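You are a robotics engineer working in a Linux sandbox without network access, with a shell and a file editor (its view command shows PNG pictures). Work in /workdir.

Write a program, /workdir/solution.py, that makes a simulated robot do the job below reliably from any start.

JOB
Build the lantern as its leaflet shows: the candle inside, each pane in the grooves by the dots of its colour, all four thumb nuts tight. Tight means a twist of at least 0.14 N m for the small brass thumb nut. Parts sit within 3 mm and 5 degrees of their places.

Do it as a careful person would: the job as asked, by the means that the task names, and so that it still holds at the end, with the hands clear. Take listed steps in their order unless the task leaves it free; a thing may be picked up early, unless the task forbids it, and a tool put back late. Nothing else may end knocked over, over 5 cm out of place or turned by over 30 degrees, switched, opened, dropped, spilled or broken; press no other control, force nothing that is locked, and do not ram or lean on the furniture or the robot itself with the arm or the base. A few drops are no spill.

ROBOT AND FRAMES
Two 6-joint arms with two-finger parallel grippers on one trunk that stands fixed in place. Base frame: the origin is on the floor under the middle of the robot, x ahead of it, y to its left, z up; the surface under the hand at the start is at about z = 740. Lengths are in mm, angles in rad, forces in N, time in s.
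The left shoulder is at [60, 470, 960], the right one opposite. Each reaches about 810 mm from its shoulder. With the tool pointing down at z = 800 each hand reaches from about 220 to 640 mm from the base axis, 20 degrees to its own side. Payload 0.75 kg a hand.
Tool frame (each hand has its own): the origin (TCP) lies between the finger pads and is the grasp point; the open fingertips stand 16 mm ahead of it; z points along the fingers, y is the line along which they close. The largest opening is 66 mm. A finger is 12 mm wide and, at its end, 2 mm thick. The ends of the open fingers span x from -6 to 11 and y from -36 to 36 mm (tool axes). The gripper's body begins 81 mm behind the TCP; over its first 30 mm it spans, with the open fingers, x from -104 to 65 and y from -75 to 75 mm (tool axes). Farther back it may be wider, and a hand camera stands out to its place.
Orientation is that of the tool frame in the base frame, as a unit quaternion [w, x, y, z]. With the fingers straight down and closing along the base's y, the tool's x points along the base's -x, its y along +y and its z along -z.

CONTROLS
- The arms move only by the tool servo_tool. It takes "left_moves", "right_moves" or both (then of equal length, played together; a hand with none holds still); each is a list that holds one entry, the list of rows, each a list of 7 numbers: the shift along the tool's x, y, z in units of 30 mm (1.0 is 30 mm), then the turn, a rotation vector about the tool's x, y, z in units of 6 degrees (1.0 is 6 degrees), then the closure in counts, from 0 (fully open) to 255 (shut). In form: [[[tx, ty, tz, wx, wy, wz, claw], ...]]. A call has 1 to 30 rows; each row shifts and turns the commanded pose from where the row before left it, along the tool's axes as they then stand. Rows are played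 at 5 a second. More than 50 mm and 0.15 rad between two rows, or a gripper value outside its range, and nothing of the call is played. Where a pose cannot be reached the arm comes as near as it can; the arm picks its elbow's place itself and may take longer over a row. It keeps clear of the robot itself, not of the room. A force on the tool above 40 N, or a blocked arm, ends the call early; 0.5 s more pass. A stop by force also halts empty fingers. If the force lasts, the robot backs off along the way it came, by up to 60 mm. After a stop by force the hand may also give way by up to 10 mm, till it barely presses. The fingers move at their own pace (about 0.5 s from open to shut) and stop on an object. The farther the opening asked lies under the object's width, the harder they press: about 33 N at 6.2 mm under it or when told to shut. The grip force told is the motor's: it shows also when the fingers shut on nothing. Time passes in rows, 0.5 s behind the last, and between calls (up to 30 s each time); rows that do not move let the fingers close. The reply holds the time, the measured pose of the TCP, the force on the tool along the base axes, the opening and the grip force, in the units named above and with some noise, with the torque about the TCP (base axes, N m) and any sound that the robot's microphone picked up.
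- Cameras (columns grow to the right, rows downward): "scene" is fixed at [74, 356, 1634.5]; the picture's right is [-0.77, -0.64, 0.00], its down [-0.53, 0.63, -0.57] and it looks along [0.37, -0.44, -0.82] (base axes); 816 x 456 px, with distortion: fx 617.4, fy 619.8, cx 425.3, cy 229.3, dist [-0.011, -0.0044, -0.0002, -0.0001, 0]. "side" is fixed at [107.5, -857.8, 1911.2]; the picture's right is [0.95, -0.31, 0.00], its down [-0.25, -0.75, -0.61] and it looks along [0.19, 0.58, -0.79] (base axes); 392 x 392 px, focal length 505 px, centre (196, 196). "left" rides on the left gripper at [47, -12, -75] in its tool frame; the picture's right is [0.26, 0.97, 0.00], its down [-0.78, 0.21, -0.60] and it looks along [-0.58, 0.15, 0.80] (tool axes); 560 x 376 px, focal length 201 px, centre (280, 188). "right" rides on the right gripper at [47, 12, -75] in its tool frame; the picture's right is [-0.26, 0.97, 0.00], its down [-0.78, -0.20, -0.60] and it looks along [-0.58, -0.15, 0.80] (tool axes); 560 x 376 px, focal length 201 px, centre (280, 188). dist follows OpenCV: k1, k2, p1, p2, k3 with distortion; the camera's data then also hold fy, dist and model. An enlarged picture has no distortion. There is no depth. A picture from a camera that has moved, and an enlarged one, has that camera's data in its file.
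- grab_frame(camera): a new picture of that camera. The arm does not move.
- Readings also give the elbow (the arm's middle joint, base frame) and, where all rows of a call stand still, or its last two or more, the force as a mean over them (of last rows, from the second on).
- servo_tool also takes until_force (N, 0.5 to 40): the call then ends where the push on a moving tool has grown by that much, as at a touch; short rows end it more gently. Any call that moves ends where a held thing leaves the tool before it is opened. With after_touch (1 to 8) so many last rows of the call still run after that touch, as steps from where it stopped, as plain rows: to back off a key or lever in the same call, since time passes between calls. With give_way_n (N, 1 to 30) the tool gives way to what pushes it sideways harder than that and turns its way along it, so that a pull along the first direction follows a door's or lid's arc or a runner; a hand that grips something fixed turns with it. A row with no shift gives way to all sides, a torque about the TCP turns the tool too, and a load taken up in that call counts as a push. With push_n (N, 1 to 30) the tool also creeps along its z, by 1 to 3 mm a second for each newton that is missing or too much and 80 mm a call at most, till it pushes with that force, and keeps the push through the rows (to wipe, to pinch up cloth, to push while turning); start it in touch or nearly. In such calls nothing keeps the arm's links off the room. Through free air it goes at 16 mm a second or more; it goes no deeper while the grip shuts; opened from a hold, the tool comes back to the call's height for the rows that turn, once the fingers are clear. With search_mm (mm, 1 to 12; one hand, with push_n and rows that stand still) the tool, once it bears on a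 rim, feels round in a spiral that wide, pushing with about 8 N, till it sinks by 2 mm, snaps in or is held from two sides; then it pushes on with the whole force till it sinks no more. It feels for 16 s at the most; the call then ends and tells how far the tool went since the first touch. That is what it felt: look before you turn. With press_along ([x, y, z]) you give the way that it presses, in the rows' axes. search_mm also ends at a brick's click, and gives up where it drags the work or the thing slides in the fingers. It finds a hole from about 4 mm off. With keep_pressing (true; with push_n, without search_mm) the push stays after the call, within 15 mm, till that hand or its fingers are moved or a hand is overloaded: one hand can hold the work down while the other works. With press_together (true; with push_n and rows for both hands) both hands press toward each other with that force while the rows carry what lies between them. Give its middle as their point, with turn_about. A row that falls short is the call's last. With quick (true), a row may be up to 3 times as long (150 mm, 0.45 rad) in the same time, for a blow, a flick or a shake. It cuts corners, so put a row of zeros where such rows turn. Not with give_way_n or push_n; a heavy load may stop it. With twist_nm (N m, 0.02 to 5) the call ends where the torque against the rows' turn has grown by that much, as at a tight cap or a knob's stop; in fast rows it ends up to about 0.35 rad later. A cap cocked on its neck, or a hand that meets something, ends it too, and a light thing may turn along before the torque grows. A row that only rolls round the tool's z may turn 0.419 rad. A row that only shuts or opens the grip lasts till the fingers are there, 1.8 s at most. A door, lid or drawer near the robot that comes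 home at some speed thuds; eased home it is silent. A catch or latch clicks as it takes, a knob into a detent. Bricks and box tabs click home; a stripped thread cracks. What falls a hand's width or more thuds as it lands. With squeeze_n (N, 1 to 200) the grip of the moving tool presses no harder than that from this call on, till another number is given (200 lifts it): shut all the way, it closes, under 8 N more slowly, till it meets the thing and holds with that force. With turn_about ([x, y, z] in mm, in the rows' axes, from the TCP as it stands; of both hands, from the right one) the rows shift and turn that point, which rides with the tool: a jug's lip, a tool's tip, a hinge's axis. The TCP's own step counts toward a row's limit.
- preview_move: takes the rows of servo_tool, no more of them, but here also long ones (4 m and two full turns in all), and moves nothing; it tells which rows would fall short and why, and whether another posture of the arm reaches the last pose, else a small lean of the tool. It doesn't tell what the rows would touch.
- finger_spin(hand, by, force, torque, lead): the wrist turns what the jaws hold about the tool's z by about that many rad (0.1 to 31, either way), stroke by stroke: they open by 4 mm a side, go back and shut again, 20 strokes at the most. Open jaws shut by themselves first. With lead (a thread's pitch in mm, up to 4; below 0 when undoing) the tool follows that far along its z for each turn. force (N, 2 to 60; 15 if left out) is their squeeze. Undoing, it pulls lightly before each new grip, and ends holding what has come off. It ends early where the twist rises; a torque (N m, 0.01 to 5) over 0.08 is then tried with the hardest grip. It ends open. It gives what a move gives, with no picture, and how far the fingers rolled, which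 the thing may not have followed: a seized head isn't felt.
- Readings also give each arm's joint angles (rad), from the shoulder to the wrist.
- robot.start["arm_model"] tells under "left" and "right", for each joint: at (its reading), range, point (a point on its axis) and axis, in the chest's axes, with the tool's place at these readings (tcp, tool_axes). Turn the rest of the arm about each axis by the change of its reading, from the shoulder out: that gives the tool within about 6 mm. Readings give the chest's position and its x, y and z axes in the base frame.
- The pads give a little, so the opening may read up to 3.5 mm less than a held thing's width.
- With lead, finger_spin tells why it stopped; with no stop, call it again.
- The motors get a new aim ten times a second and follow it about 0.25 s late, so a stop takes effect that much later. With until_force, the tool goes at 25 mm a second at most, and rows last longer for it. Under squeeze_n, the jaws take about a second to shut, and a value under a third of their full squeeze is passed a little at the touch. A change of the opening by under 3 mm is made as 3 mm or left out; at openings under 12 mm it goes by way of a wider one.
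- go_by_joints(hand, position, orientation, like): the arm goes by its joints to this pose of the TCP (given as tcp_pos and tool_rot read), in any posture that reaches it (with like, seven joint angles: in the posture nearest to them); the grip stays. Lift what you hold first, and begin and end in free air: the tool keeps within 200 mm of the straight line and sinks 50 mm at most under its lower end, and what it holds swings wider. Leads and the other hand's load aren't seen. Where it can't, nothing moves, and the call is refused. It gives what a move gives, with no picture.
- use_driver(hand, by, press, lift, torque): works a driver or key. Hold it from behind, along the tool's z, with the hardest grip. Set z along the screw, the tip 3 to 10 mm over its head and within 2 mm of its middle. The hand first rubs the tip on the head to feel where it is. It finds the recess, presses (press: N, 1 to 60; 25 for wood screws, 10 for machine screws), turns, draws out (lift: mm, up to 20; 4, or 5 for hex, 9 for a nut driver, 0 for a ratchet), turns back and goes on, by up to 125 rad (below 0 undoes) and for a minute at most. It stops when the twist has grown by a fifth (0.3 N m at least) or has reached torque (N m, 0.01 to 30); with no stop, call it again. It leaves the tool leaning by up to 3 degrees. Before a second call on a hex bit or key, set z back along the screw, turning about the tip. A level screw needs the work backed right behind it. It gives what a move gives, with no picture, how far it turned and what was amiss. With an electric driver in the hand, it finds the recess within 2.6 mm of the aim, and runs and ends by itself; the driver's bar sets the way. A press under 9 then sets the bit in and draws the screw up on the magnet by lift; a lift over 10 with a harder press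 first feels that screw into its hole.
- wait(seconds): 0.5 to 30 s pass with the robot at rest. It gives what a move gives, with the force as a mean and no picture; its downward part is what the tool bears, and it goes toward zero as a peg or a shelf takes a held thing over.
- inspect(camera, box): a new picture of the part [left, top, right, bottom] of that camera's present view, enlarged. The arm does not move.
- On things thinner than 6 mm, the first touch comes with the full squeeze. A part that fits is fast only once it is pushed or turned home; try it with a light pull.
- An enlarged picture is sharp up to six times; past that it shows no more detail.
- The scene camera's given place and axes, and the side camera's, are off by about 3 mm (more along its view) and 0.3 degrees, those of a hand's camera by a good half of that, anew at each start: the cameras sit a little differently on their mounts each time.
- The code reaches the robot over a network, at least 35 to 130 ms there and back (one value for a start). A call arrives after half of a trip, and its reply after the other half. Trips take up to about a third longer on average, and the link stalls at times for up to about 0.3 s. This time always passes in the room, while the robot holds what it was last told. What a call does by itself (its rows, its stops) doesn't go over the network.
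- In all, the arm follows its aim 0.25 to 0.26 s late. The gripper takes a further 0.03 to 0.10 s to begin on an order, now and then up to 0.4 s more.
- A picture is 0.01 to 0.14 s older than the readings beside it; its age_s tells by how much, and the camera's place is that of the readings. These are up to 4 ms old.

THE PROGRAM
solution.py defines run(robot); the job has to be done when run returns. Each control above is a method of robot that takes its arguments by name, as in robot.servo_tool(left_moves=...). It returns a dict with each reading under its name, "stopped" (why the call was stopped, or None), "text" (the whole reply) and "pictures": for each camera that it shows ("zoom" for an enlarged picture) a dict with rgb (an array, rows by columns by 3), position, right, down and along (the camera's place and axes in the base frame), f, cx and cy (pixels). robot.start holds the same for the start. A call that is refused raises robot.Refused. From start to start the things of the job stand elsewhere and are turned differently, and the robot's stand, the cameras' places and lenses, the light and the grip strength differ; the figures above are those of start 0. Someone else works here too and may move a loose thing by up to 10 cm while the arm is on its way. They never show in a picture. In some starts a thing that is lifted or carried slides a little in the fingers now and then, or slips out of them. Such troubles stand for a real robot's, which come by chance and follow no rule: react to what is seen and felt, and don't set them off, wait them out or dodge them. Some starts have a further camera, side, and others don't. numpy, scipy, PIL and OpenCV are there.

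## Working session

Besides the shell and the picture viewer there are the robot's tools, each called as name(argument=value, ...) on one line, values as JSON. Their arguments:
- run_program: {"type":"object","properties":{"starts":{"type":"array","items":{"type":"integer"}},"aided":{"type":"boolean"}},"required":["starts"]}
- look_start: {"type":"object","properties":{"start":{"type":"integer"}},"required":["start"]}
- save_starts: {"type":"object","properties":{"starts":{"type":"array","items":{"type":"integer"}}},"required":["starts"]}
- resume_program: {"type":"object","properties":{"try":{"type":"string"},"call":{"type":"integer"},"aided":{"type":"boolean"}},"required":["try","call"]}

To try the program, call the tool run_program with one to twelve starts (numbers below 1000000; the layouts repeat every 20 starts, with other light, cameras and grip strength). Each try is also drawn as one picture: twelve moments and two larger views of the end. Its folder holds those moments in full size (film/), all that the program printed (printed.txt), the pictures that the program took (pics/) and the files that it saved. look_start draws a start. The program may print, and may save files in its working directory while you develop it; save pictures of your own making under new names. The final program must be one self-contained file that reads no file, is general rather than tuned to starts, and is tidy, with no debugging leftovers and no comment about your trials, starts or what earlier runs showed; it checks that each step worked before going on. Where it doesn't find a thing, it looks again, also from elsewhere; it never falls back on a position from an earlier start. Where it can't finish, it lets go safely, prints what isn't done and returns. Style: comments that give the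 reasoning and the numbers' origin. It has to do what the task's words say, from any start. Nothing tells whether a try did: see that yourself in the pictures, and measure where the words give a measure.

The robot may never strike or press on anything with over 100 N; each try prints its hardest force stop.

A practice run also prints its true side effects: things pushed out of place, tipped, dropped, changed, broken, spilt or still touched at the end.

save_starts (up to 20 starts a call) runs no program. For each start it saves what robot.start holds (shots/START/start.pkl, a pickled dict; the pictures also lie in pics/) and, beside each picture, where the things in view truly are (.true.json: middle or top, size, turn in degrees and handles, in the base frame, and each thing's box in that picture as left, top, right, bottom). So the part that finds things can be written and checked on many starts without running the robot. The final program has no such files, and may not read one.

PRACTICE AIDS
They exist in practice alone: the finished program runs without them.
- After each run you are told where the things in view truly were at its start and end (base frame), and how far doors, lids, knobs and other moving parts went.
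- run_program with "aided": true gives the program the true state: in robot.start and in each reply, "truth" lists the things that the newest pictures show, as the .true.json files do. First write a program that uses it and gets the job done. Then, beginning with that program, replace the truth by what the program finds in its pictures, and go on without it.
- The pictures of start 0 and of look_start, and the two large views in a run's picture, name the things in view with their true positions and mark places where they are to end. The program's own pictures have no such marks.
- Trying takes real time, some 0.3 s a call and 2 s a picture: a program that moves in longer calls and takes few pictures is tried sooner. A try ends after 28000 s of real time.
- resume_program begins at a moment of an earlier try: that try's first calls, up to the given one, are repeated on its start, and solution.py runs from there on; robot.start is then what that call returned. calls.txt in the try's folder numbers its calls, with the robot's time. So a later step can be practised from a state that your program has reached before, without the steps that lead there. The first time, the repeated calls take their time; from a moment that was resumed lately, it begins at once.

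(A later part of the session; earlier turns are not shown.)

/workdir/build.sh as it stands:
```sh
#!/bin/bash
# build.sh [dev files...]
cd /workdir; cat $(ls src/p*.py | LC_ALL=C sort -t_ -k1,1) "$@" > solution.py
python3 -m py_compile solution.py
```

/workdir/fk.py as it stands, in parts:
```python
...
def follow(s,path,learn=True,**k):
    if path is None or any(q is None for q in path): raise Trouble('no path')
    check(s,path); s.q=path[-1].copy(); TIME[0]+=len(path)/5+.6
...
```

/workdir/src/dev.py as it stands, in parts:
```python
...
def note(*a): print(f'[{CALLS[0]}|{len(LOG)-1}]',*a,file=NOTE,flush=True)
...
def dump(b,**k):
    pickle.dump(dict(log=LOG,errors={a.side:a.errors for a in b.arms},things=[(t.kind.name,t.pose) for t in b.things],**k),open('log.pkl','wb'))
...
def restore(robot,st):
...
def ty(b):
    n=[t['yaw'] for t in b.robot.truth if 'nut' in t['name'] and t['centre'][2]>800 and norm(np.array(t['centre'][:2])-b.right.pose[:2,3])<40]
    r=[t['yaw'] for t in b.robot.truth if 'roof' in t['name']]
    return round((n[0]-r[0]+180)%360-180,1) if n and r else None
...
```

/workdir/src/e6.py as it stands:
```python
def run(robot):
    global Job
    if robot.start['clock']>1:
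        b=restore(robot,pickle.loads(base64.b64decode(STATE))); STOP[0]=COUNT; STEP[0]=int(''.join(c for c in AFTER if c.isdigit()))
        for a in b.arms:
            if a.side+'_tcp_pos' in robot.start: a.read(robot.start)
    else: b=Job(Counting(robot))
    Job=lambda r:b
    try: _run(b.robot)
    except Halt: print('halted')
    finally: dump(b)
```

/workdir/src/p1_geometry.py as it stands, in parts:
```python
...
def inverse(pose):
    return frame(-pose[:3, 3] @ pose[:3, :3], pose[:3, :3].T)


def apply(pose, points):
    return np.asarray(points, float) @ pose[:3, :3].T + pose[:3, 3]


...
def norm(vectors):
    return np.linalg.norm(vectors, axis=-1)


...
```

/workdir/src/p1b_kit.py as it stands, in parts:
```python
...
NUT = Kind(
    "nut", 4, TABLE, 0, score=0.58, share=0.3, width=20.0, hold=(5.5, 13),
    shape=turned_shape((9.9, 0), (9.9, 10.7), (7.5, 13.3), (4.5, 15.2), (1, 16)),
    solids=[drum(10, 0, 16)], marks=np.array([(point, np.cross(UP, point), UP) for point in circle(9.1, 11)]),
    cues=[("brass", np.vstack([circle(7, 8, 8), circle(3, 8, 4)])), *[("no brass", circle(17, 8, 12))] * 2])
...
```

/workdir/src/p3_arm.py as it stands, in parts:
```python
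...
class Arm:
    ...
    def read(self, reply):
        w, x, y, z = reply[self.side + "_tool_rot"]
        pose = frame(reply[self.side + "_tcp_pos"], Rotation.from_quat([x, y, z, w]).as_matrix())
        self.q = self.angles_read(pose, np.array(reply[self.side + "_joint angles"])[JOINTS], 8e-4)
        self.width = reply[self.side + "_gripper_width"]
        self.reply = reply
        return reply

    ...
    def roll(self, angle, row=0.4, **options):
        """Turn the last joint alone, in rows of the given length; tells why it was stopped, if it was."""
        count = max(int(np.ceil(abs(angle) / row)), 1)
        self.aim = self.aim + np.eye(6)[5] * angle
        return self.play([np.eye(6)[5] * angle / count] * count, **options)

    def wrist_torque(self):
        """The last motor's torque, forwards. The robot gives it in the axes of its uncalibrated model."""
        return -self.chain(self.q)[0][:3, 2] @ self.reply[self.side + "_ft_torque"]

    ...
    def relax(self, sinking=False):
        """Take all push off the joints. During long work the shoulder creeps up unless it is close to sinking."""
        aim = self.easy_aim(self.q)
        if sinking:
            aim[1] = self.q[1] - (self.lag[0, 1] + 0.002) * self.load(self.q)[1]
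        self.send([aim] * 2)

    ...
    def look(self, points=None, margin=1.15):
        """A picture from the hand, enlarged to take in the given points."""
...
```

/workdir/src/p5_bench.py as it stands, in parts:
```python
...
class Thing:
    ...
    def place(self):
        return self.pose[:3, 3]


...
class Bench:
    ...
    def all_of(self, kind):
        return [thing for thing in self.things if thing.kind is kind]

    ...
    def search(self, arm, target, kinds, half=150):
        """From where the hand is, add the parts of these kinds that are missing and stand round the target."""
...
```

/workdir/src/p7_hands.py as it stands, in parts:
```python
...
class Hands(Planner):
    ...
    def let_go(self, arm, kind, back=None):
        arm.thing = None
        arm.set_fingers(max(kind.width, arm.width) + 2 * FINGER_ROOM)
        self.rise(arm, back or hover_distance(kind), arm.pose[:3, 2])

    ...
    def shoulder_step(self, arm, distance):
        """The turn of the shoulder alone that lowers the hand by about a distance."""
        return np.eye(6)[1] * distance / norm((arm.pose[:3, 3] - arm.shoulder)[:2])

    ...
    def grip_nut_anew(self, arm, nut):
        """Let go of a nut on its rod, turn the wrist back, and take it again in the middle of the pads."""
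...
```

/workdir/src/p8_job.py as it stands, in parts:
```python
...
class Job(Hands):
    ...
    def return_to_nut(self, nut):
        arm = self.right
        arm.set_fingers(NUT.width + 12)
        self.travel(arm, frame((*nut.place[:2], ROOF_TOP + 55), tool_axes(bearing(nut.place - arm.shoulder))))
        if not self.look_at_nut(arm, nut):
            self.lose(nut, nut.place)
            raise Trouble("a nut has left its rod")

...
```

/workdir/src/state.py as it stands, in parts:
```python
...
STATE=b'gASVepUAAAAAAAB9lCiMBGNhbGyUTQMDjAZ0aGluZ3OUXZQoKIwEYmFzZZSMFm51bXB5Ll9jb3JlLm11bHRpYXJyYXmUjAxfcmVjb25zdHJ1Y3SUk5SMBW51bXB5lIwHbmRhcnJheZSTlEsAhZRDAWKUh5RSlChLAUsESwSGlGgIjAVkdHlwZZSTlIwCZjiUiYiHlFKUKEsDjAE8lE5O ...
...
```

```bash
cd /workdir; cat > yw.py <<'E'
import re,sys
for n in sys.argv[2:]:
    out=[];line=''
    grip=None
    for l in open(f'runs/{sys.argv[1]}_start{n}/note.txt'):
        if m:=re.search(r'grip_nut_anew YAW (\S+)',l): y=m[1]; last=y
        if m:=re.search(r'\] twist (\S+) w (\S+) grip (\S+)',l): line+=f' {last}>[{float(m[1])*1000:.0f}]'; grip=m[3]
        if m:=re.search(r'final YAW (\S+)',l): print(n,grip,line,m[1]); line=''
E
python3 yw.py 036 60 61 62 63 64 65 66 67 68 69 73 74
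```

```text
60 22.2  -168.0>[115] -178.0>[82] 179.0>[132] 176.0>[111] 174.0>[127] 171.0>[123] 169.0>[144] 167.0>[117] 166.0
60 22.0  77.0>[120] 75.0>[152] 71.0>[133] 69.0>[136] 67.0>[129] 66.0
60 22.5  -166.0>[157] -170.0>[104] -172.0>[110] -174.0>[98] -178.0>[139] -180.0>[135] 178.0>[120] 176.0>[120] 175.0
60 22.2  -130.0>[115] -131.0>[114] -134.0>[81] -135.0>[68] -137.0>[124] -139.0>[97] -140.0>[100] -143.0>[125] -144.0>[99] -145.0>[99] -146.0>[125] -147.0
61 26.3  95.0>[151] 81.0>[193] 76.0
61 26.9  45.0>[210] 40.0>[169] 38.0
61 27.3  -173.0>[151] 175.0>[148] 171.0>[158] 167.0>[177] 164.0
61 27.1  67.0>[167] 52.0>[163] 47.0>[179] 44.0
62 33.7  -84.0>[214] -88.0>[174] -90.0
62 32.9  4.0>[183] -11.0>[178] -15.0
62 32.5  -145.0>[207] -172.0>[188] -175.0
62 33.2  136.0>[204] 134.0>[185] 131.0
63 33.2  40.0>[8] -24.0>[198] -45.0>[190] -53.0
63 32.7  -175.0>[209] 164.0>[177] 160.0
63 32.8  166.0>[122] 144.0>[192] 139.0
63 33.1  163.0>[154] 146.0>[166] 141.0
64 32.9  -109.0>[164] -123.0>[148] -127.0>[146] -130.0>[146] -131.0
64 33.4  29.0>[121] 23.0>[150] 20.0>[150] 17.0>[142] 14.0
64 32.9  -32.0>[28] 100.0>[93] 98.0>[126] 97.0>[123] 94.0>[135] 92.0>[131] 89.0>[129] 87.0>[146] 86.0
64 32.8  54.0>[136] 48.0>[161] 46.0>[147] 43.0
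65 20.7  -131.0>[87] -133.0>[98] -136.0>[106] -139.0>[131] -141.0>[127] -143.0>[126] -146.0>[148] -148.0>[113] -149.0
65 26.8  -125.0>[122] -127.0>[138] -130.0>[153] -133.0>[125] -135.0>[153] -137.0
65 27.6  -74.0>[149] -78.0>[142] -80.0>[131] -82.0>[139] -83.0>[145] -85.0
65 27.2  -62.0>[113] -65.0>[128] -67.0>[128] -70.0>[107] -70.0>[101] -72.0>[106] -73.0>[99] -75.0>[155] -75.0>[130] -76.0>[132] -77.0>[146] -78.0
66 33.2  86.0>[155] 71.0>[140] 68.0>[128] 39.0>[169] 38.0
66 32.6  14.0>[145] 6.0>[149] 0.0>[180] -3.0
66 33.2  -12.0>[145] -20.0>[167] -24.0
66 32.9  -136.0>[189] -145.0>[158] -149.0>[168] -161.0
67 24.0  80.0>[110] 73.0>[101] 71.0>[101] 69.0>[104] 66.0>[100] 64.0>[114] 62.0>[129] 60.0>[154] 45.0>[125] 45.0
67 23.7  -85.0>[127] -95.0>[99] -98.0>[120] -100.0>[116] -102.0>[103] -104.0>[124] -105.0>[118] -107.0>[84] -108.0>[121] -109.0>[106] -110.0
67 23.6  92.0>[114] 79.0>[129] 76.0>[106] 73.0>[149] 70.0>[153] 67.0>[151] 66.0
67 23.8  -174.0>[110] 169.0>[111] 166.0>[78] 164.0>[109] 162.0>[84] 160.0>[120] 158.0>[120] 155.0>[122] 154.0>[168] 152.0
68 33.3  149.0>[201] 128.0>[127] 126.0>[182] 122.0
68 33.0  99.0>[249] 79.0>[243] 76.0
68 33.2  -167.0>[144] 173.0>[232] 166.0
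68 33.1  74.0>[187] 53.0>[101] 51.0>[212] 47.0
69 25.0  -101.0>[11] 5.0>[121] -13.0>[158] -19.0>[134] -22.0>[127] -24.0>[125] -25.0>[128] -27.0
69 24.9  91.0>[13] 8.0>[22] -24.0>[139] -31.0>[120] -34.0>[100] -36.0>[92] -38.0>[100] -39.0>[119] -68.0>[97] -69.0>[133] -68.0>[138] -71.0
69 25.4  152.0>[101] 149.0>[142] 147.0>[107] 145.0>[116] 143.0>[124] 142.0>[127] 140.0>[145] 139.0
69 24.7  -149.0>[165] -153.0>[148] -155.0>[135] -158.0>[132] -159.0>[135] -161.0
73 25.5  13.0>[21] -79.0>[149] -92.0>[119] -106.0>[150] -108.0>[151] -109.0>[152] -111.0
73 25.7  30.0>[76] -4.0>[28] -37.0>[31] -71.0>[27] -103.0>[80] -137.0>[30] -170.0>[27] 156.0>[31] 123.0>[23] 90.0>[94] 56.0>[9] 24.0>[23] -10.0>[66] -44.0>[18] -78.0>[17] -111.0
73 25.6  90.0>[129] 87.0>[128] 85.0>[113] 83.0>[135] 81.0>[112] 78.0>[137] 76.0>[160] 74.0
73 26.3  -137.0>[16] 108.0>[146] 100.0>[110] 88.0>[162] 86.0>[160] 84.0>[161] 83.0
73 25.8  165.0>[141] 162.0>[127] 160.0>[129] 157.0>[113] 155.0>[131] 154.0>[125] 152.0>[154] 151.0
74 26.0  175.0>[143] 170.0>[127] 168.0>[149] 165.0>[144] 162.0>[122] 160.0>[167] 158.0
74 26.1  99.0>[144] 78.0>[168] 74.0
74 25.2  115.0>[12] 107.0>[103] 104.0>[122] 102.0>[139] 99.0>[109] 96.0>[147] 94.0>[95] 93.0>[188] 91.0
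74 25.9  6.0>[140] 2.0>[127] -1.0>[177] -5.0>[168] -8.0
```

```bash
cd /workdir && cat > yw2.py <<'E'
import re,sys
def show(run,n,which):
    k=0;T=[];rolls=[]
    for l in open(f'runs/{run}_start{n}/note.txt'):
        if m:=re.search(r'grip_nut_anew YAW (\S+)',l): last=m[1]; T=[]
        elif m:=re.search(r'\[(\d+)\|(\d+)\] grip_nut_anew (\[.*?\]) in hand (\[.*?\]) w (\S+)',l): pos=f'c{m[1]} p{m[2]} {m[3]} {m[4]} w{m[5]}'
        elif m:=re.search(r'roll (\S+) q (\S+) T (\S+) (\w+)',l):
            if abs(float(m[1])-.075)<.01: T.append(round(float(m[3])*1000))
            elif float(m[1])>2 and k==which: print('   run',last,pos,m[1],m[2],m[3],m[4])
        elif (m:=re.search(r'\] twist (\S+) w (\S+)',l)) and k==which: print(last,pos,T,m[2])
        elif m:=re.search(r'final YAW (\S+)',l):
            if k==which: print('end',m[1])
            k+=1
if __name__=='__main__':
    for a in sys.argv[2:]: print('##',a); show(sys.argv[1],*map(int,a.split(':')))
E
python3 yw2.py 036 66:0 69:1 67:0
```

```text
## 66:0
   run 63.0 c555 p175 [382.5 -30.6 879.9] [-0.5 -0.5 13.2] w18.7 5.69 2.83 0.063 False
   run 97.0 c563 p176 [382.1 -30.4 879.8] [-0.8 -0.6 13. ] w18.4 5.69 0.59 -0.063 True
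   run -99.0 c569 p177 [382.2 -30.4 879.2] [-1.8 -0.5 13.7] w18.4 5.69 2.83 0.077 False
   run -64.0 c575 p178 [382.8 -29.8 878.2] [-1.7  0.4 16.2] w18.7 5.69 2.83 0.027 False
   run -28.0 c584 p179 [383.1 -28.6 877.3] [-0.5 -0.2 17.7] w18.4 5.70 2.83 0.033 False
   run 4.0 c590 p180 [382.8 -28.5 876. ] [-2.5 -0.7 19.4] w18.4 5.69 2.84 -0.012 False
   run 42.0 c603 p181 [383.1 -26.9 876. ] [-0.3 -0.5 18. ] w18.7 5.69 2.71 -0.163 True
86.0 c609 p182 [382.8 -26.9 876. ] [-0.3 -0.8 17.6] w18.7 [146, 164, 144, 71, 185, 218, 218, 262] 18.4
71.0 c625 p183 [383.1 -26.8 876. ] [-0.5 -0.5 18.4] w18.7 [156, 158, 207, 167, 178, 115, 147, 182] 18.4
68.0 c638 p184 [383.4 -26.7 876. ] [-0.5 -0.4 16.6] w18.7 [135, 152, 141, 176, 139, 157, 139, 163] 18.7
39.0 c653 p185 [383.4 -26.8 876. ] [ 0.4 -0.5 17.7] w18.7 [158, 153, 115, 181, 242, 297, 212, 159] 18.7
end 38.0
## 69:1
   run -65.0 c866 p207 [444.4 -80.1 880.1] [ 0.  -0.5 12.4] w18.5 5.70 -1.87 -0.095 True
   run -120.0 c880 p208 [444.3 -80.2 879.8] [ 0.6 -0.4 13.6] w18.5 5.71 2.83 0.041 False
   run -86.0 c887 p209 [445.6 -82.5 879.5] [-0.  -0.6 15.3] w18.9 5.72 2.83 -0.012 False
   run -53.0 c893 p210 [445.5 -82.9 878.5] [-0.2 -0.3 15.1] w18.5 5.70 2.82 0.034 False
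   run -18.0 c901 p211 [445.9 -84.7 877.8] [-0.9  0.1 16.5] w18.5 5.71 2.82 0.023 False
   run 16.0 c907 p212 [445.5 -84.5 876.7] [-1.2 -0.4 16.2] w18.5 5.70 2.15 -0.030 True
91.0 c916 p213 [445.6 -84.8 876. ] [-0.6 -0.4 18.4] w18.9 [13, 22, 15, 43, 36, 45, 46, 58] 18.9
   run 59.0 c929 p214 [445.7 -85.1 876. ] [ 0.3 -0.7 16.3] w18.5 5.70 -1.96 -0.026 True
8.0 c940 p215 [446.2 -85.1 876. ] [-0.4 -0.5 17.9] w18.9 [23, 56, 74, 25, 35, 49, 49, 45] 18.9
   run -27.0 c956 p216 [446.8 -85.  876.5] [-0.1 -0.5 17.8] w18.5 5.70 2.82 0.046 False
   run 12.0 c969 p217 [446.5 -86.6 876. ] [ 0.1 -0.6 17.7] w18.5 5.69 -2.00 -0.191 True
-24.0 c977 p218 [447.  -86.5 876. ] [ 0.9 -0.6 18.3] w18.5 [93, 139, 188, 218, 169, 173, 138, 121] 18.9
-31.0 c1004 p219 [447.3 -86.6 876. ] [-0.7  0.1 19.9] w18.5 [141, 103, 115, 140, 204, 179, 136, 136] 18.5
-34.0 c1022 p220 [447.3 -86.1 876. ] [-0.8 -0.3 18. ] w18.5 [145, 91, 60, 121, 213, 168, 109, 110] 18.5
-36.0 c1040 p221 [447.2 -86.5 876. ] [-0.6 -0.1 19. ] w18.9 [132, 137, 40, 70, 130, 163, 100, 181] 18.5
-38.0 c1054 p222 [447.2 -87.5 876. ] [-0.8 -0.3 18.5] w18.9 [169, 98, 39, 40, 148, 178, 197, 178] 18.5
-39.0 c1071 p223 [447.2 -87.2 876. ] [ 0.7 -0.7 16.3] w18.9 [95, 106, 144, 80, 185, 153, 165, 175] 18.9
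-68.0 c1089 p224 [447.4 -87.8 876. ] [-0.2 -0.5 17.4] w18.5 [89, 108, 123, 83, 98, 165, 112, 169] 18.9
-69.0 c1105 p225 [447.6 -88.  876. ] [ 0.6 -0.6 18. ] w18.5 [54, 125, 215, 212, 172, 78, 136, 165] 18.9
-68.0 c1121 p226 [447.9 -88.4 876. ] [-0.2 -0.3 17.1] w18.5 [43, 160, 216, 185, 115, 116, 138, 208] 18.9
end -71.0
## 67:0
   run 32.0 c626 p174 [441.7 -96.2 879.8] [ 0.5 -0.5 13.1] w18.9 5.70 -0.07 -0.113 True
   run -126.0 c636 p175 [441.8 -96.2 879.8] [-0.1 -0.3 14.9] w18.5 5.71 2.83 0.061 False
   run -92.0 c643 p176 [441.6 -95.8 878.9] [-1.2  0.3 17. ] w18.5 5.71 2.83 0.054 False
   run -59.0 c649 p177 [441.7 -94.9 878.3] [-2.6 -0.5 17.7] w18.9 5.70 2.82 0.051 False
   run -26.0 c660 p178 [442.1 -91.7 877.8] [ 0.3 -0.2 17.6] w18.5 5.71 2.83 0.052 False
   run 6.0 c666 p179 [441.6 -91.7 876.8] [-1.3 -0.1 17.4] w18.5 5.71 2.83 0.065 False
   run 45.0 c673 p180 [442.1 -90.9 876.1] [ 0.  -0.6 18. ] w18.5 5.72 2.82 -0.043 True
80.0 c679 p181 [442.2 -90.9 876. ] [-0.4 -0.2 17.6] w18.9 [138, 179, 152, 138, 118, 63, 131, 164] 18.5
73.0 c697 p182 [442.1 -90.8 876. ] [-0.1 -0.3 18.8] w18.5 [97, 138, 181, 160, 123, 125, 43, 113] 18.5
71.0 c710 p183 [442.3 -90.7 876. ] [-1.1 -0.6 17.4] w18.5 [128, 152, 112, 158, 132, 42, 133, 151] 18.2
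69.0 c726 p184 [442.3 -90.6 876. ] [-0.2 -0.5 18.5] w18.5 [154, 111, 172, 150, 155, 133, 79, 104] 18.5
66.0 c739 p185 [442.1 -90.5 876. ] [-0.5 -0.7 18.3] w18.5 [142, 141, 111, 111, 209, 101, 86, 117] 17.8
64.0 c754 p186 [442.3 -90.5 876. ] [ 0.5 -0.5 17.8] w18.5 [166, 161, 149, 111, 160, 140, 131, 121] 18.5
62.0 c772 p187 [441.7 -90.8 876. ] [ 1.1 -0.5 17.3] w18.5 [179, 176, 107, 138, 151, 172, 151, 182] 18.5
60.0 c785 p188 [442.  -90.4 876. ] [ 1.2 -0.6 16.5] w18.5 [142, 133, 182, 158, 231, 167, 177, 207] 18.9
45.0 c806 p189 [442.3 -90.5 876. ] [-0.8 -0.4 17.5] w18.5 [152, 31, 125, 168, 173, 204, 184, 163] 18.9
end 45.0
```

```bash
cd /workdir && cat > yw3.py <<'E'
import re,sys,glob,numpy as np
R=[]
for f in sorted(glob.glob(f'runs/{sys.argv[1]}_start*/note.txt')):
    n=f.split('start')[1][:-9]; k=0; pend=None; seq=0
    for l in open(f):
        m=re.search(r'(?:grip_nut_anew|final) YAW (\S+)',l)
        if m:
            y=float(m[1]) if m[1]!='None' else np.nan
            if pend:
                g=(pend['y']-y+180)%360-180; R.append(dict(pend,gain=g,seq=seq)); seq=seq+1 if (g<8 or seq) else 0
            pend=None; last=y; T=[]
            if 'final' in l: k+=1; seq=0
        elif m:=re.search(r'\[(\d+)\|(\d+)\] grip_nut_anew \[(.*?)\] in hand \[(.*?)\] w (\S+)',l): h=np.array(m[4].split(),float); c,p=m[1],m[2]
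        elif m:=re.search(r'roll (\S+) q (\S+) T (\S+) (\w+)',l):
            if abs(float(m[1])-.075)<.01: T.append(round(float(m[3])*1000))
        elif m:=re.search(r'\] twist (\S+) w (\S+)',l): pend=dict(n=n,k=k,y=last,h=h,T=T,w=m[2],c=c,p=p)
S=[r for r in R if r['seq']>0]
for a,b in ((10,16),(16,16.7),(16.7,17.3),(17.3,18),(18,19),(19,25)):
    print(a,b,sorted(int(r['gain']) for r in S if a<=r['h'][2]<b))
for r in S:
    if r['gain']>6: print(r['n'],r['k'],r['c'],r['p'],r['gain'],r['h'],r['T'],r['w'])
print('first twists')
for r in R:
    if r['seq']==0 and 8<=r['gain']<30: print(r['n'],r['k'],r['gain'],r['h'],r['T'])
E
python3 yw3.py 036
```

```text
10 16 []
16 16.7 [2, 15, 29, 29]
16.7 17.3 [1, 1, 2, 2, 2, 3, 3, 4, 12]
17.3 18 [0, 1, 1, 1, 1, 1, 1, 2, 2, 2, 2, 2, 2, 2, 2, 2, 2, 2, 2, 2, 2, 2, 2, 2, 2, 3, 3, 3, 3, 3]
18 19 [-1, 1, 1, 1, 1, 1, 1, 1, 1, 1, 1, 1, 1, 2, 2, 2, 2, 2, 2, 2, 2, 2, 2, 2, 2, 2, 2, 2, 2, 2, 2, 2, 2, 2, 2, 2, 2, 3, 3, 3, 3, 3, 3, 3, 3, 3, 3, 3, 3, 3, 3, 3, 3, 3, 4, 4, 4, 4]
19 25 [0, 1, 1, 1, 1, 1, 1, 1, 1, 1, 1, 1, 1, 1, 1, 1, 1, 1, 2, 2, 2, 2, 2, 2, 2, 2, 2, 2, 2, 2, 2, 2, 2, 2, 2, 2, 2, 2, 2, 2, 3, 3, 3, 3, 3, 3, 3, 3, 3, 3, 3, 3, 3, 3, 3, 4]
66 0 638 184 29.0 [-0.5 -0.4 16.6] [135, 152, 141, 176, 139, 157, 139, 163] 18.7
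66 3 1067 248 12.0 [-0.3 -0.3 16.7] [189, 171, 244, 229, 145, 208, 165, 188] 18.4
67 0 785 188 15.0 [ 1.2 -0.6 16.5] [142, 133, 182, 158, 231, 167, 177, 207] 18.9
69 1 1071 223 29.0 [ 0.7 -0.7 16.3] [95, 106, 144, 80, 185, 153, 165, 175] 18.9
first twists
60 0 10.0 [ 1.3 -0.5 18.5] [31, 187, 167, 160, 137, 126, 84, 117]
61 0 14.0 [ 0.3 -0.4 17.5] [157, 157, 108, 180, 196, 230, 193, 169]
61 2 12.0 [-1.5 -0.5 19.4] [159, 169, 183, 203, 221, 183, 94, 180]
61 3 15.0 [ 0.5  0.3 16.9] [107, 112, 148, 171, 202, 252, 214, 242]
62 1 15.0 [-1.1  0.4 18.6] [137, 189, 154, 140, 179, 232, 261, 301]
62 2 27.0 [ 0.5  0.1 17.8] [139, 135, 178, 206, 226, 264, 284, 335]
63 0 21.0 [-0.3 -0.5 17.3] [126, 154, 233, 243, 257, 272, 180, 225]
63 0 8.0 [ 0.2 -1.  17. ] [269, 298, 244, 251, 213, 148, 239, 114]
63 1 21.0 [-1.1 -0.1 18.2] [162, 201, 204, 161, 252, 261, 291, 271]
63 2 22.0 [ 0.4 -0.2 19.1] [83, 89, 119, 169, 136, 145, 143, 231]
63 3 17.0 [-1.2 -0.3 18.7] [119, 132, 173, 217, 247, 202, 189, 92]
64 0 14.0 [-1.2  0.  18. ] [119, 145, 160, 144, 169, 191, 228, 287]
66 0 15.0 [-0.3 -0.8 17.6] [146, 164, 144, 71, 185, 218, 218, 262]
66 1 8.0 [-0.8 -0.4 19.7] [213, 181, 166, 205, 232, 159, 104, 141]
66 2 8.0 [-0.   0.1 18. ] [151, 118, 188, 209, 240, 150, 179, 109]
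66 3 9.0 [ 0.2 -0.4 17. ] [277, 178, 157, 156, 182, 227, 304, 296]
67 1 10.0 [-0.3 -0.6 19.8] [133, 173, 162, 192, 154, 143, 131, 112]
67 2 13.0 [ 1.3 -0.5 18.5] [60, 169, 150, 127, 209, 128, 115, 76]
67 3 17.0 [-1.3 -0.5 19.3] [41, 127, 138, 140, 108, 160, 102, 173]
68 0 21.0 [-0.9  0.3 18.3] [124, 150, 188, 212, 209, 246, 292, 286]
68 1 20.0 [-1.5  0.  17.5] [150, 217, 197, 279, 313, 294, 329, 291]
68 2 20.0 [-0.1  0.2 16.8] [95, 133, 163, 184, 181, 156, 131, 237]
68 3 21.0 [-0.7  0.1 18.9] [85, 176, 192, 139, 206, 158, 264, 347]
69 0 18.0 [-1.4 -0.3 19.4] [118, 143, 149, 110, 121, 172, 186, 139]
73 0 13.0 [ 0.5 -0.2 17.2] [140, 175, 195, 220, 185, 150, 126, 166]
73 0 14.0 [ 1.7  0.  16.5] [196, 101, 148, 74, 153, 162, 171, 199]
73 3 8.0 [-1.4 -0.2 18.4] [122, 175, 192, 252, 222, 132, 76, 149]
73 3 12.0 [ 0.4 -0.2 16.4] [173, 142, 124, 134, 103, 129, 125, 188]
74 1 21.0 [-1.1 -0.7 20.9] [147, 156, 164, 170, 182, 189, 145, 178]
```

```bash
cd /workdir; cat res.sh; ls runs/036_start62/ck_*nut*; cat > src/e11.py <<'E'
def slow(b,arm,n=8,step=.075):
    T=[]
    for _ in range(n):
        arm.roll(step,row=0.0076); arm.look(); T.append((round(arm.wrist_torque()*1e3),ty(b)))
    return T
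def run(robot):
    b=restore(robot,pickle.loads(base64.b64decode(STATE))); arm=b.right
    for a in b.arms: a.read(robot.start)
    try:
        nuts=sorted(b.all_of(NUT),key=lambda n:-norm(n.place-arm.shoulder))
        for k,nut in enumerate(nuts+nuts[:1]):
            b.return_to_nut(nut); b.grip_nut_anew(arm,nut); y=ty(b)
            print(k,nut.place.round(),y,apply(inverse(arm.pose),nut.place).round(1),slow(b,arm))
            b.let_go(arm,NUT)
    finally: dump(b)
E
DEV=src/e11.py ./res.sh 036_start62 $(ls runs/036_start62/ck_*nut* | sort -V | tail -1 | sed 's/.*ck_//; s/.pkl//')
```

```text
#!/bin/bash
# res.sh RUN CHECKPOINT [COUNT] : builds solution.py that resumes after the checkpoint; prints the call number
cd /workdir; python3 - "$@" <<'P'
import sys,base64,pickle
raw=open(f'runs/{sys.argv[1]}/ck_{sys.argv[2]}.pkl','rb').read()
open('src/state.py','w').write(f"import base64\nSTATE={base64.b64encode(raw)!r}\nAFTER={sys.argv[2]!r}\nCOUNT={sys.argv[3] if len(sys.argv)>3 else 99}\n"); print('call',pickle.loads(raw)['call'])
P
./build.sh src/dev.py src/state.py ${DEV:-src/e6.py}
runs/036_start62/ck_14nut.pkl
runs/036_start62/ck_15nut.pkl
runs/036_start62/ck_16nut.pkl
runs/036_start62/ck_17nut.pkl
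call 1069
```

resume_program(try="036_start62", call=1069, aided=true)

```text
start 62: the program ran to its end; ended at 1864 s after 139 calls; force stops 0; side effects: none; picture: runs/037_start62/film.png
truly, at the start (base frame, mm): weighted lantern base middle [430.0, 69.0, 812.0], turned 100.0 degrees; grooved post middle [495.0, -137.0, 800.0], turned -90.0 degrees; grooved post middle [495.0, -189.0, 800.0], turned -90.0 degrees; grooved post middle [495.0, -241.0, 800.0], turned -90.0 degrees; grooved post middle [495.0, -293.0, 800.0], turned -90.0 degrees; red pane middle [469.0, 296.0, 798.0], turned 3.0 degrees; yellow pane middle [467.0, 346.0, 798.0], turned 3.0 degrees; blue pane middle [475.0, 196.0, 798.0], turned 3.0 degrees; green pane middle [472.0, 246.0, 798.0], turned 3.0 degrees; battery candle middle [328.0, 291.0, 761.0], turned 37.0 degrees; lantern roof middle [345.0, -354.0, 759.0], turned 29.0 degrees; small brass thumb nut middle [323.0, -27.0, 748.0], turned -149.0 degrees; small brass thumb nut middle [356.0, -124.0, 748.0], turned -133.0 degrees; small brass thumb nut middle [486.0, -61.0, 748.0], turned 91.0 degrees; small brass thumb nut middle [309.0, -119.0, 748.0], turned -40.0 degrees; pane holder middle [471.0, 271.0, 753.0], turned -87.0 degrees
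truly, at the end (base frame, mm): weighted lantern base middle [343.0, -86.0, 812.0], turned 103.0 degrees; grooved post middle [308.0, -142.0, 812.0], turned -79.0 degrees; grooved post middle [287.0, -50.0, 812.0], turned -77.0 degrees; grooved post middle [399.0, -121.0, 812.0], turned -171.0 degrees; grooved post middle [378.0, -29.0, 812.0], turned -164.0 degrees; red pane middle [390.0, -75.0, 814.0], turned -77.0 degrees; yellow pane middle [333.0, -40.0, 814.0], turned 12.0 degrees; blue pane middle [298.0, -95.0, 814.0], turned 103.0 degrees; green pane middle [354.0, -131.0, 814.0], turned -167.0 degrees; battery candle middle [343.0, -86.0, 779.0], turned 5.0 degrees; lantern roof middle [343.0, -86.0, 885.0], turned 13.0 degrees; small brass thumb nut middle [287.0, -50.0, 884.0], turned -166.0 degrees; small brass thumb nut middle [378.0, -29.0, 884.0], turned -108.0 degrees; small brass thumb nut middle [308.0, -142.0, 884.0], turned 143.0 degrees; small brass thumb nut middle [399.0, -121.0, 884.0], turned -5.0 degrees; post holder middle [495.0, -215.0, 753.0], turned -90.0 degrees
0 [379. -33. 876.] -91.0 [ 0.8  0.2 16.1] [(220, -94.0), (177, -97.0), (181, -101.0), (178, -105.0), (181, -108.0), (240, -112.0), (260, -116.0), (219, -120.0)]
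1 [ 399. -124.  876.] -15.0 [ 0.2 -0.2 17.5] [(178, -15.0), (178, -16.0), (271, -16.0), (311, -17.0), (227, -17.0), (148, -18.0), (146, -18.0), (158, -18.0)]
2 [287. -53. 876.] -176.0 [-0.6 -0.1 17. ] [(230, -176.0), (186, -176.0), (252, -177.0), (253, -177.0), (183, -178.0), (169, -178.0), (192, -178.0), (208, -179.0)]
3 [ 307. -144.  876.] 132.0 [-0.4 -0.4 18.6] [(222, 132.0), (301, 131.0), (270, 131.0), (210, 131.0), (200, 130.0), (58, 130.0), (181, 130.0), (331, 130.0)]
4 [379. -33. 876.] -120.0 [-0.6 -0.5 19.3] [(155, -120.0), (156, -120.0), (232, -120.0), (272, -120.0), (211, -120.0), (196, -121.0), (177, -121.0), (205, -121.0)]
```

```bash
cd /workdir && cat > src/e11.py <<'E'
def slow(b,arm,nut,n=8,step=.075):
    T=[]
    for _ in range(n):
        arm.roll(step,row=0.0076); arm.look(); T.append(f"{arm.wrist_torque()*1e3:.0f}/{ty(b):.0f}/{apply(inverse(arm.pose),nut.place)[2]:.1f}/{arm.reply['right_ft_force'][2]:.0f}/{arm.width}")
    return ' '.join(T)
def run(robot):
    b=restore(robot,pickle.loads(base64.b64decode(STATE))); arm=b.right
    for a in b.arms: a.read(robot.start)
    try:
        nuts=sorted(b.all_of(NUT),key=lambda n:-norm(n.place-arm.shoulder))
        for nut,push in zip(nuts[::-1],(4,7,10,14)):
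            b.return_to_nut(nut); b.grip_nut_anew(arm,nut); y=ty(b); z=apply(inverse(arm.pose),nut.place)[2]
            arm.follow([arm.q+b.shoulder_step(arm,z-16+push)*s for s in (.3,.6,1,1)],learn=False)
            print('push',push,y,z.round(1),slow(b,arm,nut))
            arm.relax(); b.grip_nut_anew(arm,nut); print('   then',ty(b),nut.place.round(1),slow(b,arm,nut,6))
            b.let_go(arm,NUT)
    finally: dump(b)
E
DEV=src/e11.py ./res.sh 036_start62 17nut
```

```text
call 1069
```

resume_program(try="036_start62", call=1069, aided=true)

```text
start 62: the program ran to its end; ended at 1939 s after 210 calls; force stops 0; side effects: none; picture: runs/038_start62/film.png
truly, at the start (base frame, mm): weighted lantern base middle [430.0, 69.0, 812.0], turned 100.0 degrees; grooved post middle [495.0, -137.0, 800.0], turned -90.0 degrees; grooved post middle [495.0, -189.0, 800.0], turned -90.0 degrees; grooved post middle [495.0, -241.0, 800.0], turned -90.0 degrees; grooved post middle [495.0, -293.0, 800.0], turned -90.0 degrees; red pane middle [469.0, 296.0, 798.0], turned 3.0 degrees; yellow pane middle [467.0, 346.0, 798.0], turned 3.0 degrees; blue pane middle [475.0, 196.0, 798.0], turned 3.0 degrees; green pane middle [472.0, 246.0, 798.0], turned 3.0 degrees; battery candle middle [328.0, 291.0, 761.0], turned 37.0 degrees; lantern roof middle [345.0, -354.0, 759.0], turned 29.0 degrees; small brass thumb nut middle [323.0, -27.0, 748.0], turned -149.0 degrees; small brass thumb nut middle [356.0, -124.0, 748.0], turned -133.0 degrees; small brass thumb nut middle [486.0, -61.0, 748.0], turned 91.0 degrees; small brass thumb nut middle [309.0, -119.0, 748.0], turned -40.0 degrees; pane holder middle [471.0, 271.0, 753.0], turned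 -87.0 degrees
truly, at the end (base frame, mm): weighted lantern base middle [343.0, -86.0, 812.0], turned 103.0 degrees; grooved post middle [308.0, -143.0, 812.0], turned -78.0 degrees; grooved post middle [287.0, -51.0, 812.0], turned -77.0 degrees; grooved post middle [400.0, -122.0, 812.0], turned -170.0 degrees; grooved post middle [379.0, -30.0, 812.0], turned -164.0 degrees; red pane middle [390.0, -76.0, 814.0], turned -77.0 degrees; yellow pane middle [333.0, -41.0, 814.0], turned 13.0 degrees; blue pane middle [298.0, -97.0, 814.0], turned 103.0 degrees; green pane middle [354.0, -132.0, 814.0], turned -167.0 degrees; lantern roof middle [343.0, -87.0, 885.0], turned 13.0 degrees; small brass thumb nut middle [287.0, -51.0, 884.0], turned -167.0 degrees; small brass thumb nut middle [378.0, -30.0, 884.0], turned -89.0 degrees; small brass thumb nut middle [308.0, -143.0, 884.0], turned 135.0 degrees; small brass thumb nut middle [400.0, -122.0, 884.0], turned -24.0 degrees; post holder middle [495.0, -215.0, 753.0], turned -90.0 degrees; pane holder middle [471.0, 271.0, 753.0], turned -87.0 degrees
push 4 132.0 18.0 170/131/17.1/11/18.8 231/131/17.0/12/18.8 270/131/16.8/14/18.5 180/131/16.4/11/18.5 109/130/16.1/9/18.5 157/127/16.4/11/18.2 249/125/16.1/16/18.5 209/123/16.2/10/18.5
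   then 123.0 [ 309.1 -145.2  876.1] 226/122/17.6/1/18.5 121/122/17.5/11/18.5 196/122/17.3/-0/18.8 246/122/17.2/0/18.8 180/122/17.2/11/18.5 239/122/17.2/3/18.5
push 7 -176.0 19.3 172/-176/18.7/11/18.8 232/-176/18.2/11/18.8 231/-177/18.0/10/18.5 250/-177/17.7/12/18.5 201/-177/17.5/10/18.5 87/-178/17.0/12/18.5 167/-178/16.9/11/18.5 228/-178/16.7/12/18.5
   then -178.0 [287.7 -54.2 876.8] 169/-179/17.6/2/18.8 179/-179/17.9/2/18.8 271/-179/17.7/-0/18.8 230/-180/17.6/6/18.5 149/-180/17.5/9/18.5 160/-180/17.4/5/18.5
push 10 -15.0 17.3 181/-15/16.6/12/18.5 220/-15/16.5/12/18.8 210/-16/15.8/11/18.8 111/-20/16.0/11/18.8 141/-24/15.9/11/18.8 171/-28/15.7/10/18.8 150/-32/15.9/11/18.8 192/-36/15.9/11/18.8
   then -36.0 [ 400.6 -124.5  876. ] 138/-36/18.1/4/18.5 177/-37/18.2/4/18.5 290/-37/17.9/11/18.5 256/-37/17.9/3/18.5 260/-36/17.7/0/18.5 233/-37/17.9/1/18.5
push 14 -90.0 19.4 151/-90/18.5/18/18.8 161/-91/18.0/18/18.8 170/-91/17.6/18/18.5 180/-91/17.0/16/18.5 61/-91/16.5/16/18.5 110/-92/16.0/16/18.5 141/-96/15.8/15/18.5 190/-100/15.8/15/18.5
   then -100.0 [379.2 -33.  876. ] 229/-100/18.3/3/18.5 201/-101/18.3/5/18.5 178/-101/18.3/2/18.5 274/-101/18.7/1/18.5 277/-101/18.5/0/18.2 190/-102/18.5/1/18.2
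```

```bash
cd /workdir; cat >> yw3.py <<'E'
print('rel reading by z')
for r in S: r['m']=np.mean(r['T'][1:])-25
mean={n:np.mean([r['m'] for r in S if r['n']==n]) for n in {r['n'] for r in S}}
for a,b in ((16,16.7),(16.7,17.3),(17.3,18),(18,18.7),(18.7,19.4),(19.4,20),(20,25)):
    v=[r['m']/mean[r['n']] for r in S if a<=r['h'][2]<b]; print(a,b,len(v),np.mean(v).round(2),np.std(v).round(2))
print('free',[(r['n'],int(np.mean(r['T'][1:])-25),float(r['h'][2]),float(np.hypot(*r['h'][:2]).round(1))) for r in R if abs(r['gain'])>30])
E
python3 yw3.py 036 | sed -n '/rel reading/,$p'; for n in 64 65 67 69 73; do echo "## $n"; grep -n -B7 "TROUBLE" runs/036_start$n/note.txt | cut -c1-190 | grep -v YAW | head -34; done
```

```text
rel reading by z
16 16.7 4 1.02 0.19
16.7 17.3 9 1.07 0.1
17.3 18 30 0.97 0.15
18 18.7 46 1.0 0.15
18.7 19.4 39 0.98 0.14
19.4 20 18 1.04 0.14
20 25 11 1.02 0.14
free [('63', 8, 16.9, 1.8), ('64', 27, 19.0, 2.0), ('69', 11, 19.9, 0.6), ('69', 12, 18.4, 0.7), ('69', 22, 17.9, 0.6), ('73', 20, 20.0, 1.0), ('73', 76, 15.1, 2.7), ('73', 27, 16.6, 1.3), ('73', 30, 16.1, 0.4), ('73', 26, 16.9, 1.3), ('73', 80, 15.0, 0.4), ('73', 29, 16.3, 0.3), ('73', 26, 17.3, 1.1), ('73', 30, 16.0, 1.0), ('73', 23, 16.9, 0.5), ('73', 93, 16.0, 0.8), ('73', 9, 16.3, 0.3), ('73', 23, 17.3, 0.4), ('73', 66, 15.7, 1.0), ('73', 17, 18.7, 0.2), ('73', 17, 18.5, 1.2), ('73', 15, 17.4, 0.6)]
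## 64
358-[727|193] roll 5.69 q 2.83 T 0.001 False
359-[729|193] roll -5.70 q -2.85 T 0.027 False
360-[736|194] trim [-0.4  1.2 -1.7 -2.2 -0.1  0. ] -> [ 0.1  0.4  0.8 -1.   0.2  0.5] 6 True
361-[738|194] grip_nut_anew [426.7 -68.  876. ] in hand [ 0.1 -0.5 17.6] w 18.6 [0.62]
363-[739|194] !! servo_tool ['stopped in row 13 (right hand): the held thing left the tool; the commanded pose is now the measured one']
364-[739|194] roll 5.67 q 2.03 T 0.019 True
365:[739|194] TROUBLE 14nut Trouble('the fingers have rolled off the nut') advance set_nut run_down
## 65
735-[1198|249] roll 0.07 q -2.57 T 0.138 False
736-[1199|249] roll 0.07 q -2.50 T 0.098 False
737-[1200|249] roll 0.07 q -2.41 T 0.074 False
738-[1201|249] roll 0.07 q -2.35 T 0.104 False
739-[1202|249] roll 0.07 q -2.28 T 0.190 False
740-[1202|249] twist 0.107 w 18.6 grip 27.3
741-[1204|249] roll -0.60 q -2.85 T -0.019 False
742:[1205|250] TROUBLE 17nut Trouble("the nut doesn't show on its rod") advance set_nut tighten_logged tighten grip_nut_anew
--
747-[1219|255] roll -2.87 q -2.84 T -0.037 False
748-[1223|256] trim [-0.9  0.3 -3.4  0.2  0.1  0.1] -> [-0.2  0.2 -0.1  0.5  0.   0.3] 2 True
749-[1225|256] grip_nut_anew [ 333.3 -173.1  876. ] in hand [ 0.1 -0.5 18.6] w 18.7 [0.63]
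751-[1226|256] !! servo_tool ['stopped in row 2 (right hand): the torque grew by the amount asked; the commanded pose is now the measured one']
752-[1226|256] roll 5.68 q -2.77 T -0.178 True
753-[1228|256] roll -0.08 q -2.87 T 0.022 False
754:[1229|257] TROUBLE 19nut Trouble("the nut doesn't show on its rod") advance set_nut run_down grip_nut_anew
## 67
447-[818|190] == checkpoint 14nut clock 1340.9
448-[820|191] look_at_roof [ 406.7 -146.9  761.7   -0.1   -0.   -77.2] [0, 0, 0, 19]
449-[821|192] look_at_base [ 408.  -146.8  762.1   -0.2   -0.1  -76.8] [75]
450-[821|192] plan_ferry nut [380. 132.] right 34 [ 380. -380.]
451-[824|193] look_again nut [380.  131.7] moved 0.6 [0.78]
452-[825|193] trim [ 3.3 -0.8  0.3  1.8 -1.1 -0. ] -> [ 0.7  0.2  3.1  1.  -0.   0.7] 1 True
453-[826|193] !! servo_tool ['stopped in row 3 (right hand): the force on the tool passed its limit at 40 N (the readings are from after the stop); the commanded pose is now the measured one
454:[826|193] TROUBLE 15nut Trouble("the right arm's move ended early: stopped in row 3 (right hand): the force on the tool passed its limit at 40 N (the readings are from after the stop); t
--
469-[856|200] look_again nut [ 381.1 -377.8] moved 0.4 [0.72]
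470-[856|200] trim [ 0.3 -0.9 -0.  -0.   0.3  0. ] -> [ 0.3 -0.9 -0.  -0.   0.3  0. ] 0 True
471-[859|200] trim [ 0.1  0.3 -1.9 -0.1  0.2 -0.1] -> [ 0.1  0.3  0.5  0.1 -0.1 -0.1] 2 True
472-[862|201] look_at_load nut at [ 0.1  0.  13.4] foot [ 0.1  0.  18.9] lean [-0.1 -0. ] w 18.9 [0.72]
473-[864|202] look_at_roof [ 407.5 -147.1  762.1   -0.3    0.1  -76.7] [12, 0, 0, 0]
474-[865|203] look_at_load nut at [ 0.4  0.1 13.2] foot [ 0.4  0.1 18.7] lean [-0.2  0. ] w 18.9 [0.67]
475-[871|203] trim [ 1.2  1.2 -6.6  0.3 -0.5  0. ] -> [-0.6 -0.1  0.6 -0.5 -0.1 -0.2] 6 True
476:[872|204] TROUBLE 17nut Trouble("the roof's dots don't show") advance set_nut start_nut enter aim look_at_roof
--
487-[893|211] look_again nut [ 381.4 -377.3] moved 0.2 [0.72]
488-[893|211] trim [ 0.  -0.1 -0.  -0.3 -0.1 -0.2] -> [ 0.  -0.1 -0.  -0.3 -0.1 -0.2] 0 True
489-[895|211] trim [-0.  -0.  -1.6  0.1 -0.1 -0.1] -> [-0.1 -0.3  0.8  0.1 -0.1 -0.1] 1 True
490-[898|212] look_at_load nut at [ 0.   0.1 12.9] foot [ 0.   0.1 18.4] lean [-0.  0.] w 18.9 [0.71]
491-[900|213] look_at_roof [ 407.5 -147.3  762.    -0.3    0.1  -76.8] [12, 0, 0, 0]
492-[901|214] look_at_load nut at [-0. -0. 13.] foot [-0.  -0.  18.5] lean [-0.  0.] w 18.9 [0.74]
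493-[903|214] trim [ 1.4  0.7  0.4  0.1 -0.3  0.1] -> [-0.2 -0.5  0.8 -0.2  0.1 -0.1] 1 True
494:[904|215] TROUBLE 19nut Trouble("the roof's dots don't show") advance set_nut start_nut enter aim look_at_roof
## 69
25-[135|59] height_over -1.0 off [ 0.5  1.3 -1.   0.1 -0.4  0. ] F [-7.5, -4.1, 13.7]
26-[139|60] look_again nut [ 412.1 -250.8] moved 1.2 [0.63]
27-[139|60] plan_ferry nut [ 351. -119.] right 0 [ 300. -220.]
28-[143|61] look_again nut [ 351.7 -118.9] moved 0.5 [0.55]
29-[143|61] trim [ 0.1 -0.1 -0.  -0.  -0.1 -0.1] -> [ 0.1 -0.1 -0.  -0.  -0.1 -0.1] 0 True
30-[146|61] trim [-0.8  0.6 -2.1  0.3 -0.1 -0.1] -> [ 0.  -1.2  0.1 -0.4  0.1  0.5] 2 True
31-[148|61] !! servo_tool ['stopped in row 7 (right hand): the held thing left the tool; the commanded pose is now the measured one']
32:[148|61] TROUBLE 3tow Trouble("the right arm's move ended early: stopped in row 7 (right hand): the held thing left the tool; the commanded pose is now the measured one") advance draw_bas
## 73
712-[1260|240] roll 0.07 q -2.48 T 0.064 False
713-[1261|240] roll 0.07 q -2.40 T 0.022 False
714-[1262|240] roll 0.07 q -2.32 T 0.071 False
715-[1263|240] roll 0.07 q -2.25 T 0.016 False
716-[1263|240] twist 0.017 w 18.6 grip 25.7
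717-[1263|240] tighten 0.036 0.071
719:[1264|241] TROUBLE 15nut Trouble("a nut isn't tight") advance set_nut
--
820-[1411|255] roll 0.07 q -2.42 T 0.156 False
821-[1412|255] roll 0.07 q -2.35 T 0.178 False
822-[1413|255] roll 0.07 q -2.27 T 0.193 False
823-[1413|255] twist 0.160 w 18.3 grip 25.6
824-[1413|255] tighten 0.131 0.186
826-[1417|256] == checkpoint 17nut clock 2236.9
827:[1419|257] TROUBLE 18nut Trouble("the roof's dots don't show") advance set_nut visit_base look_at_roof
```

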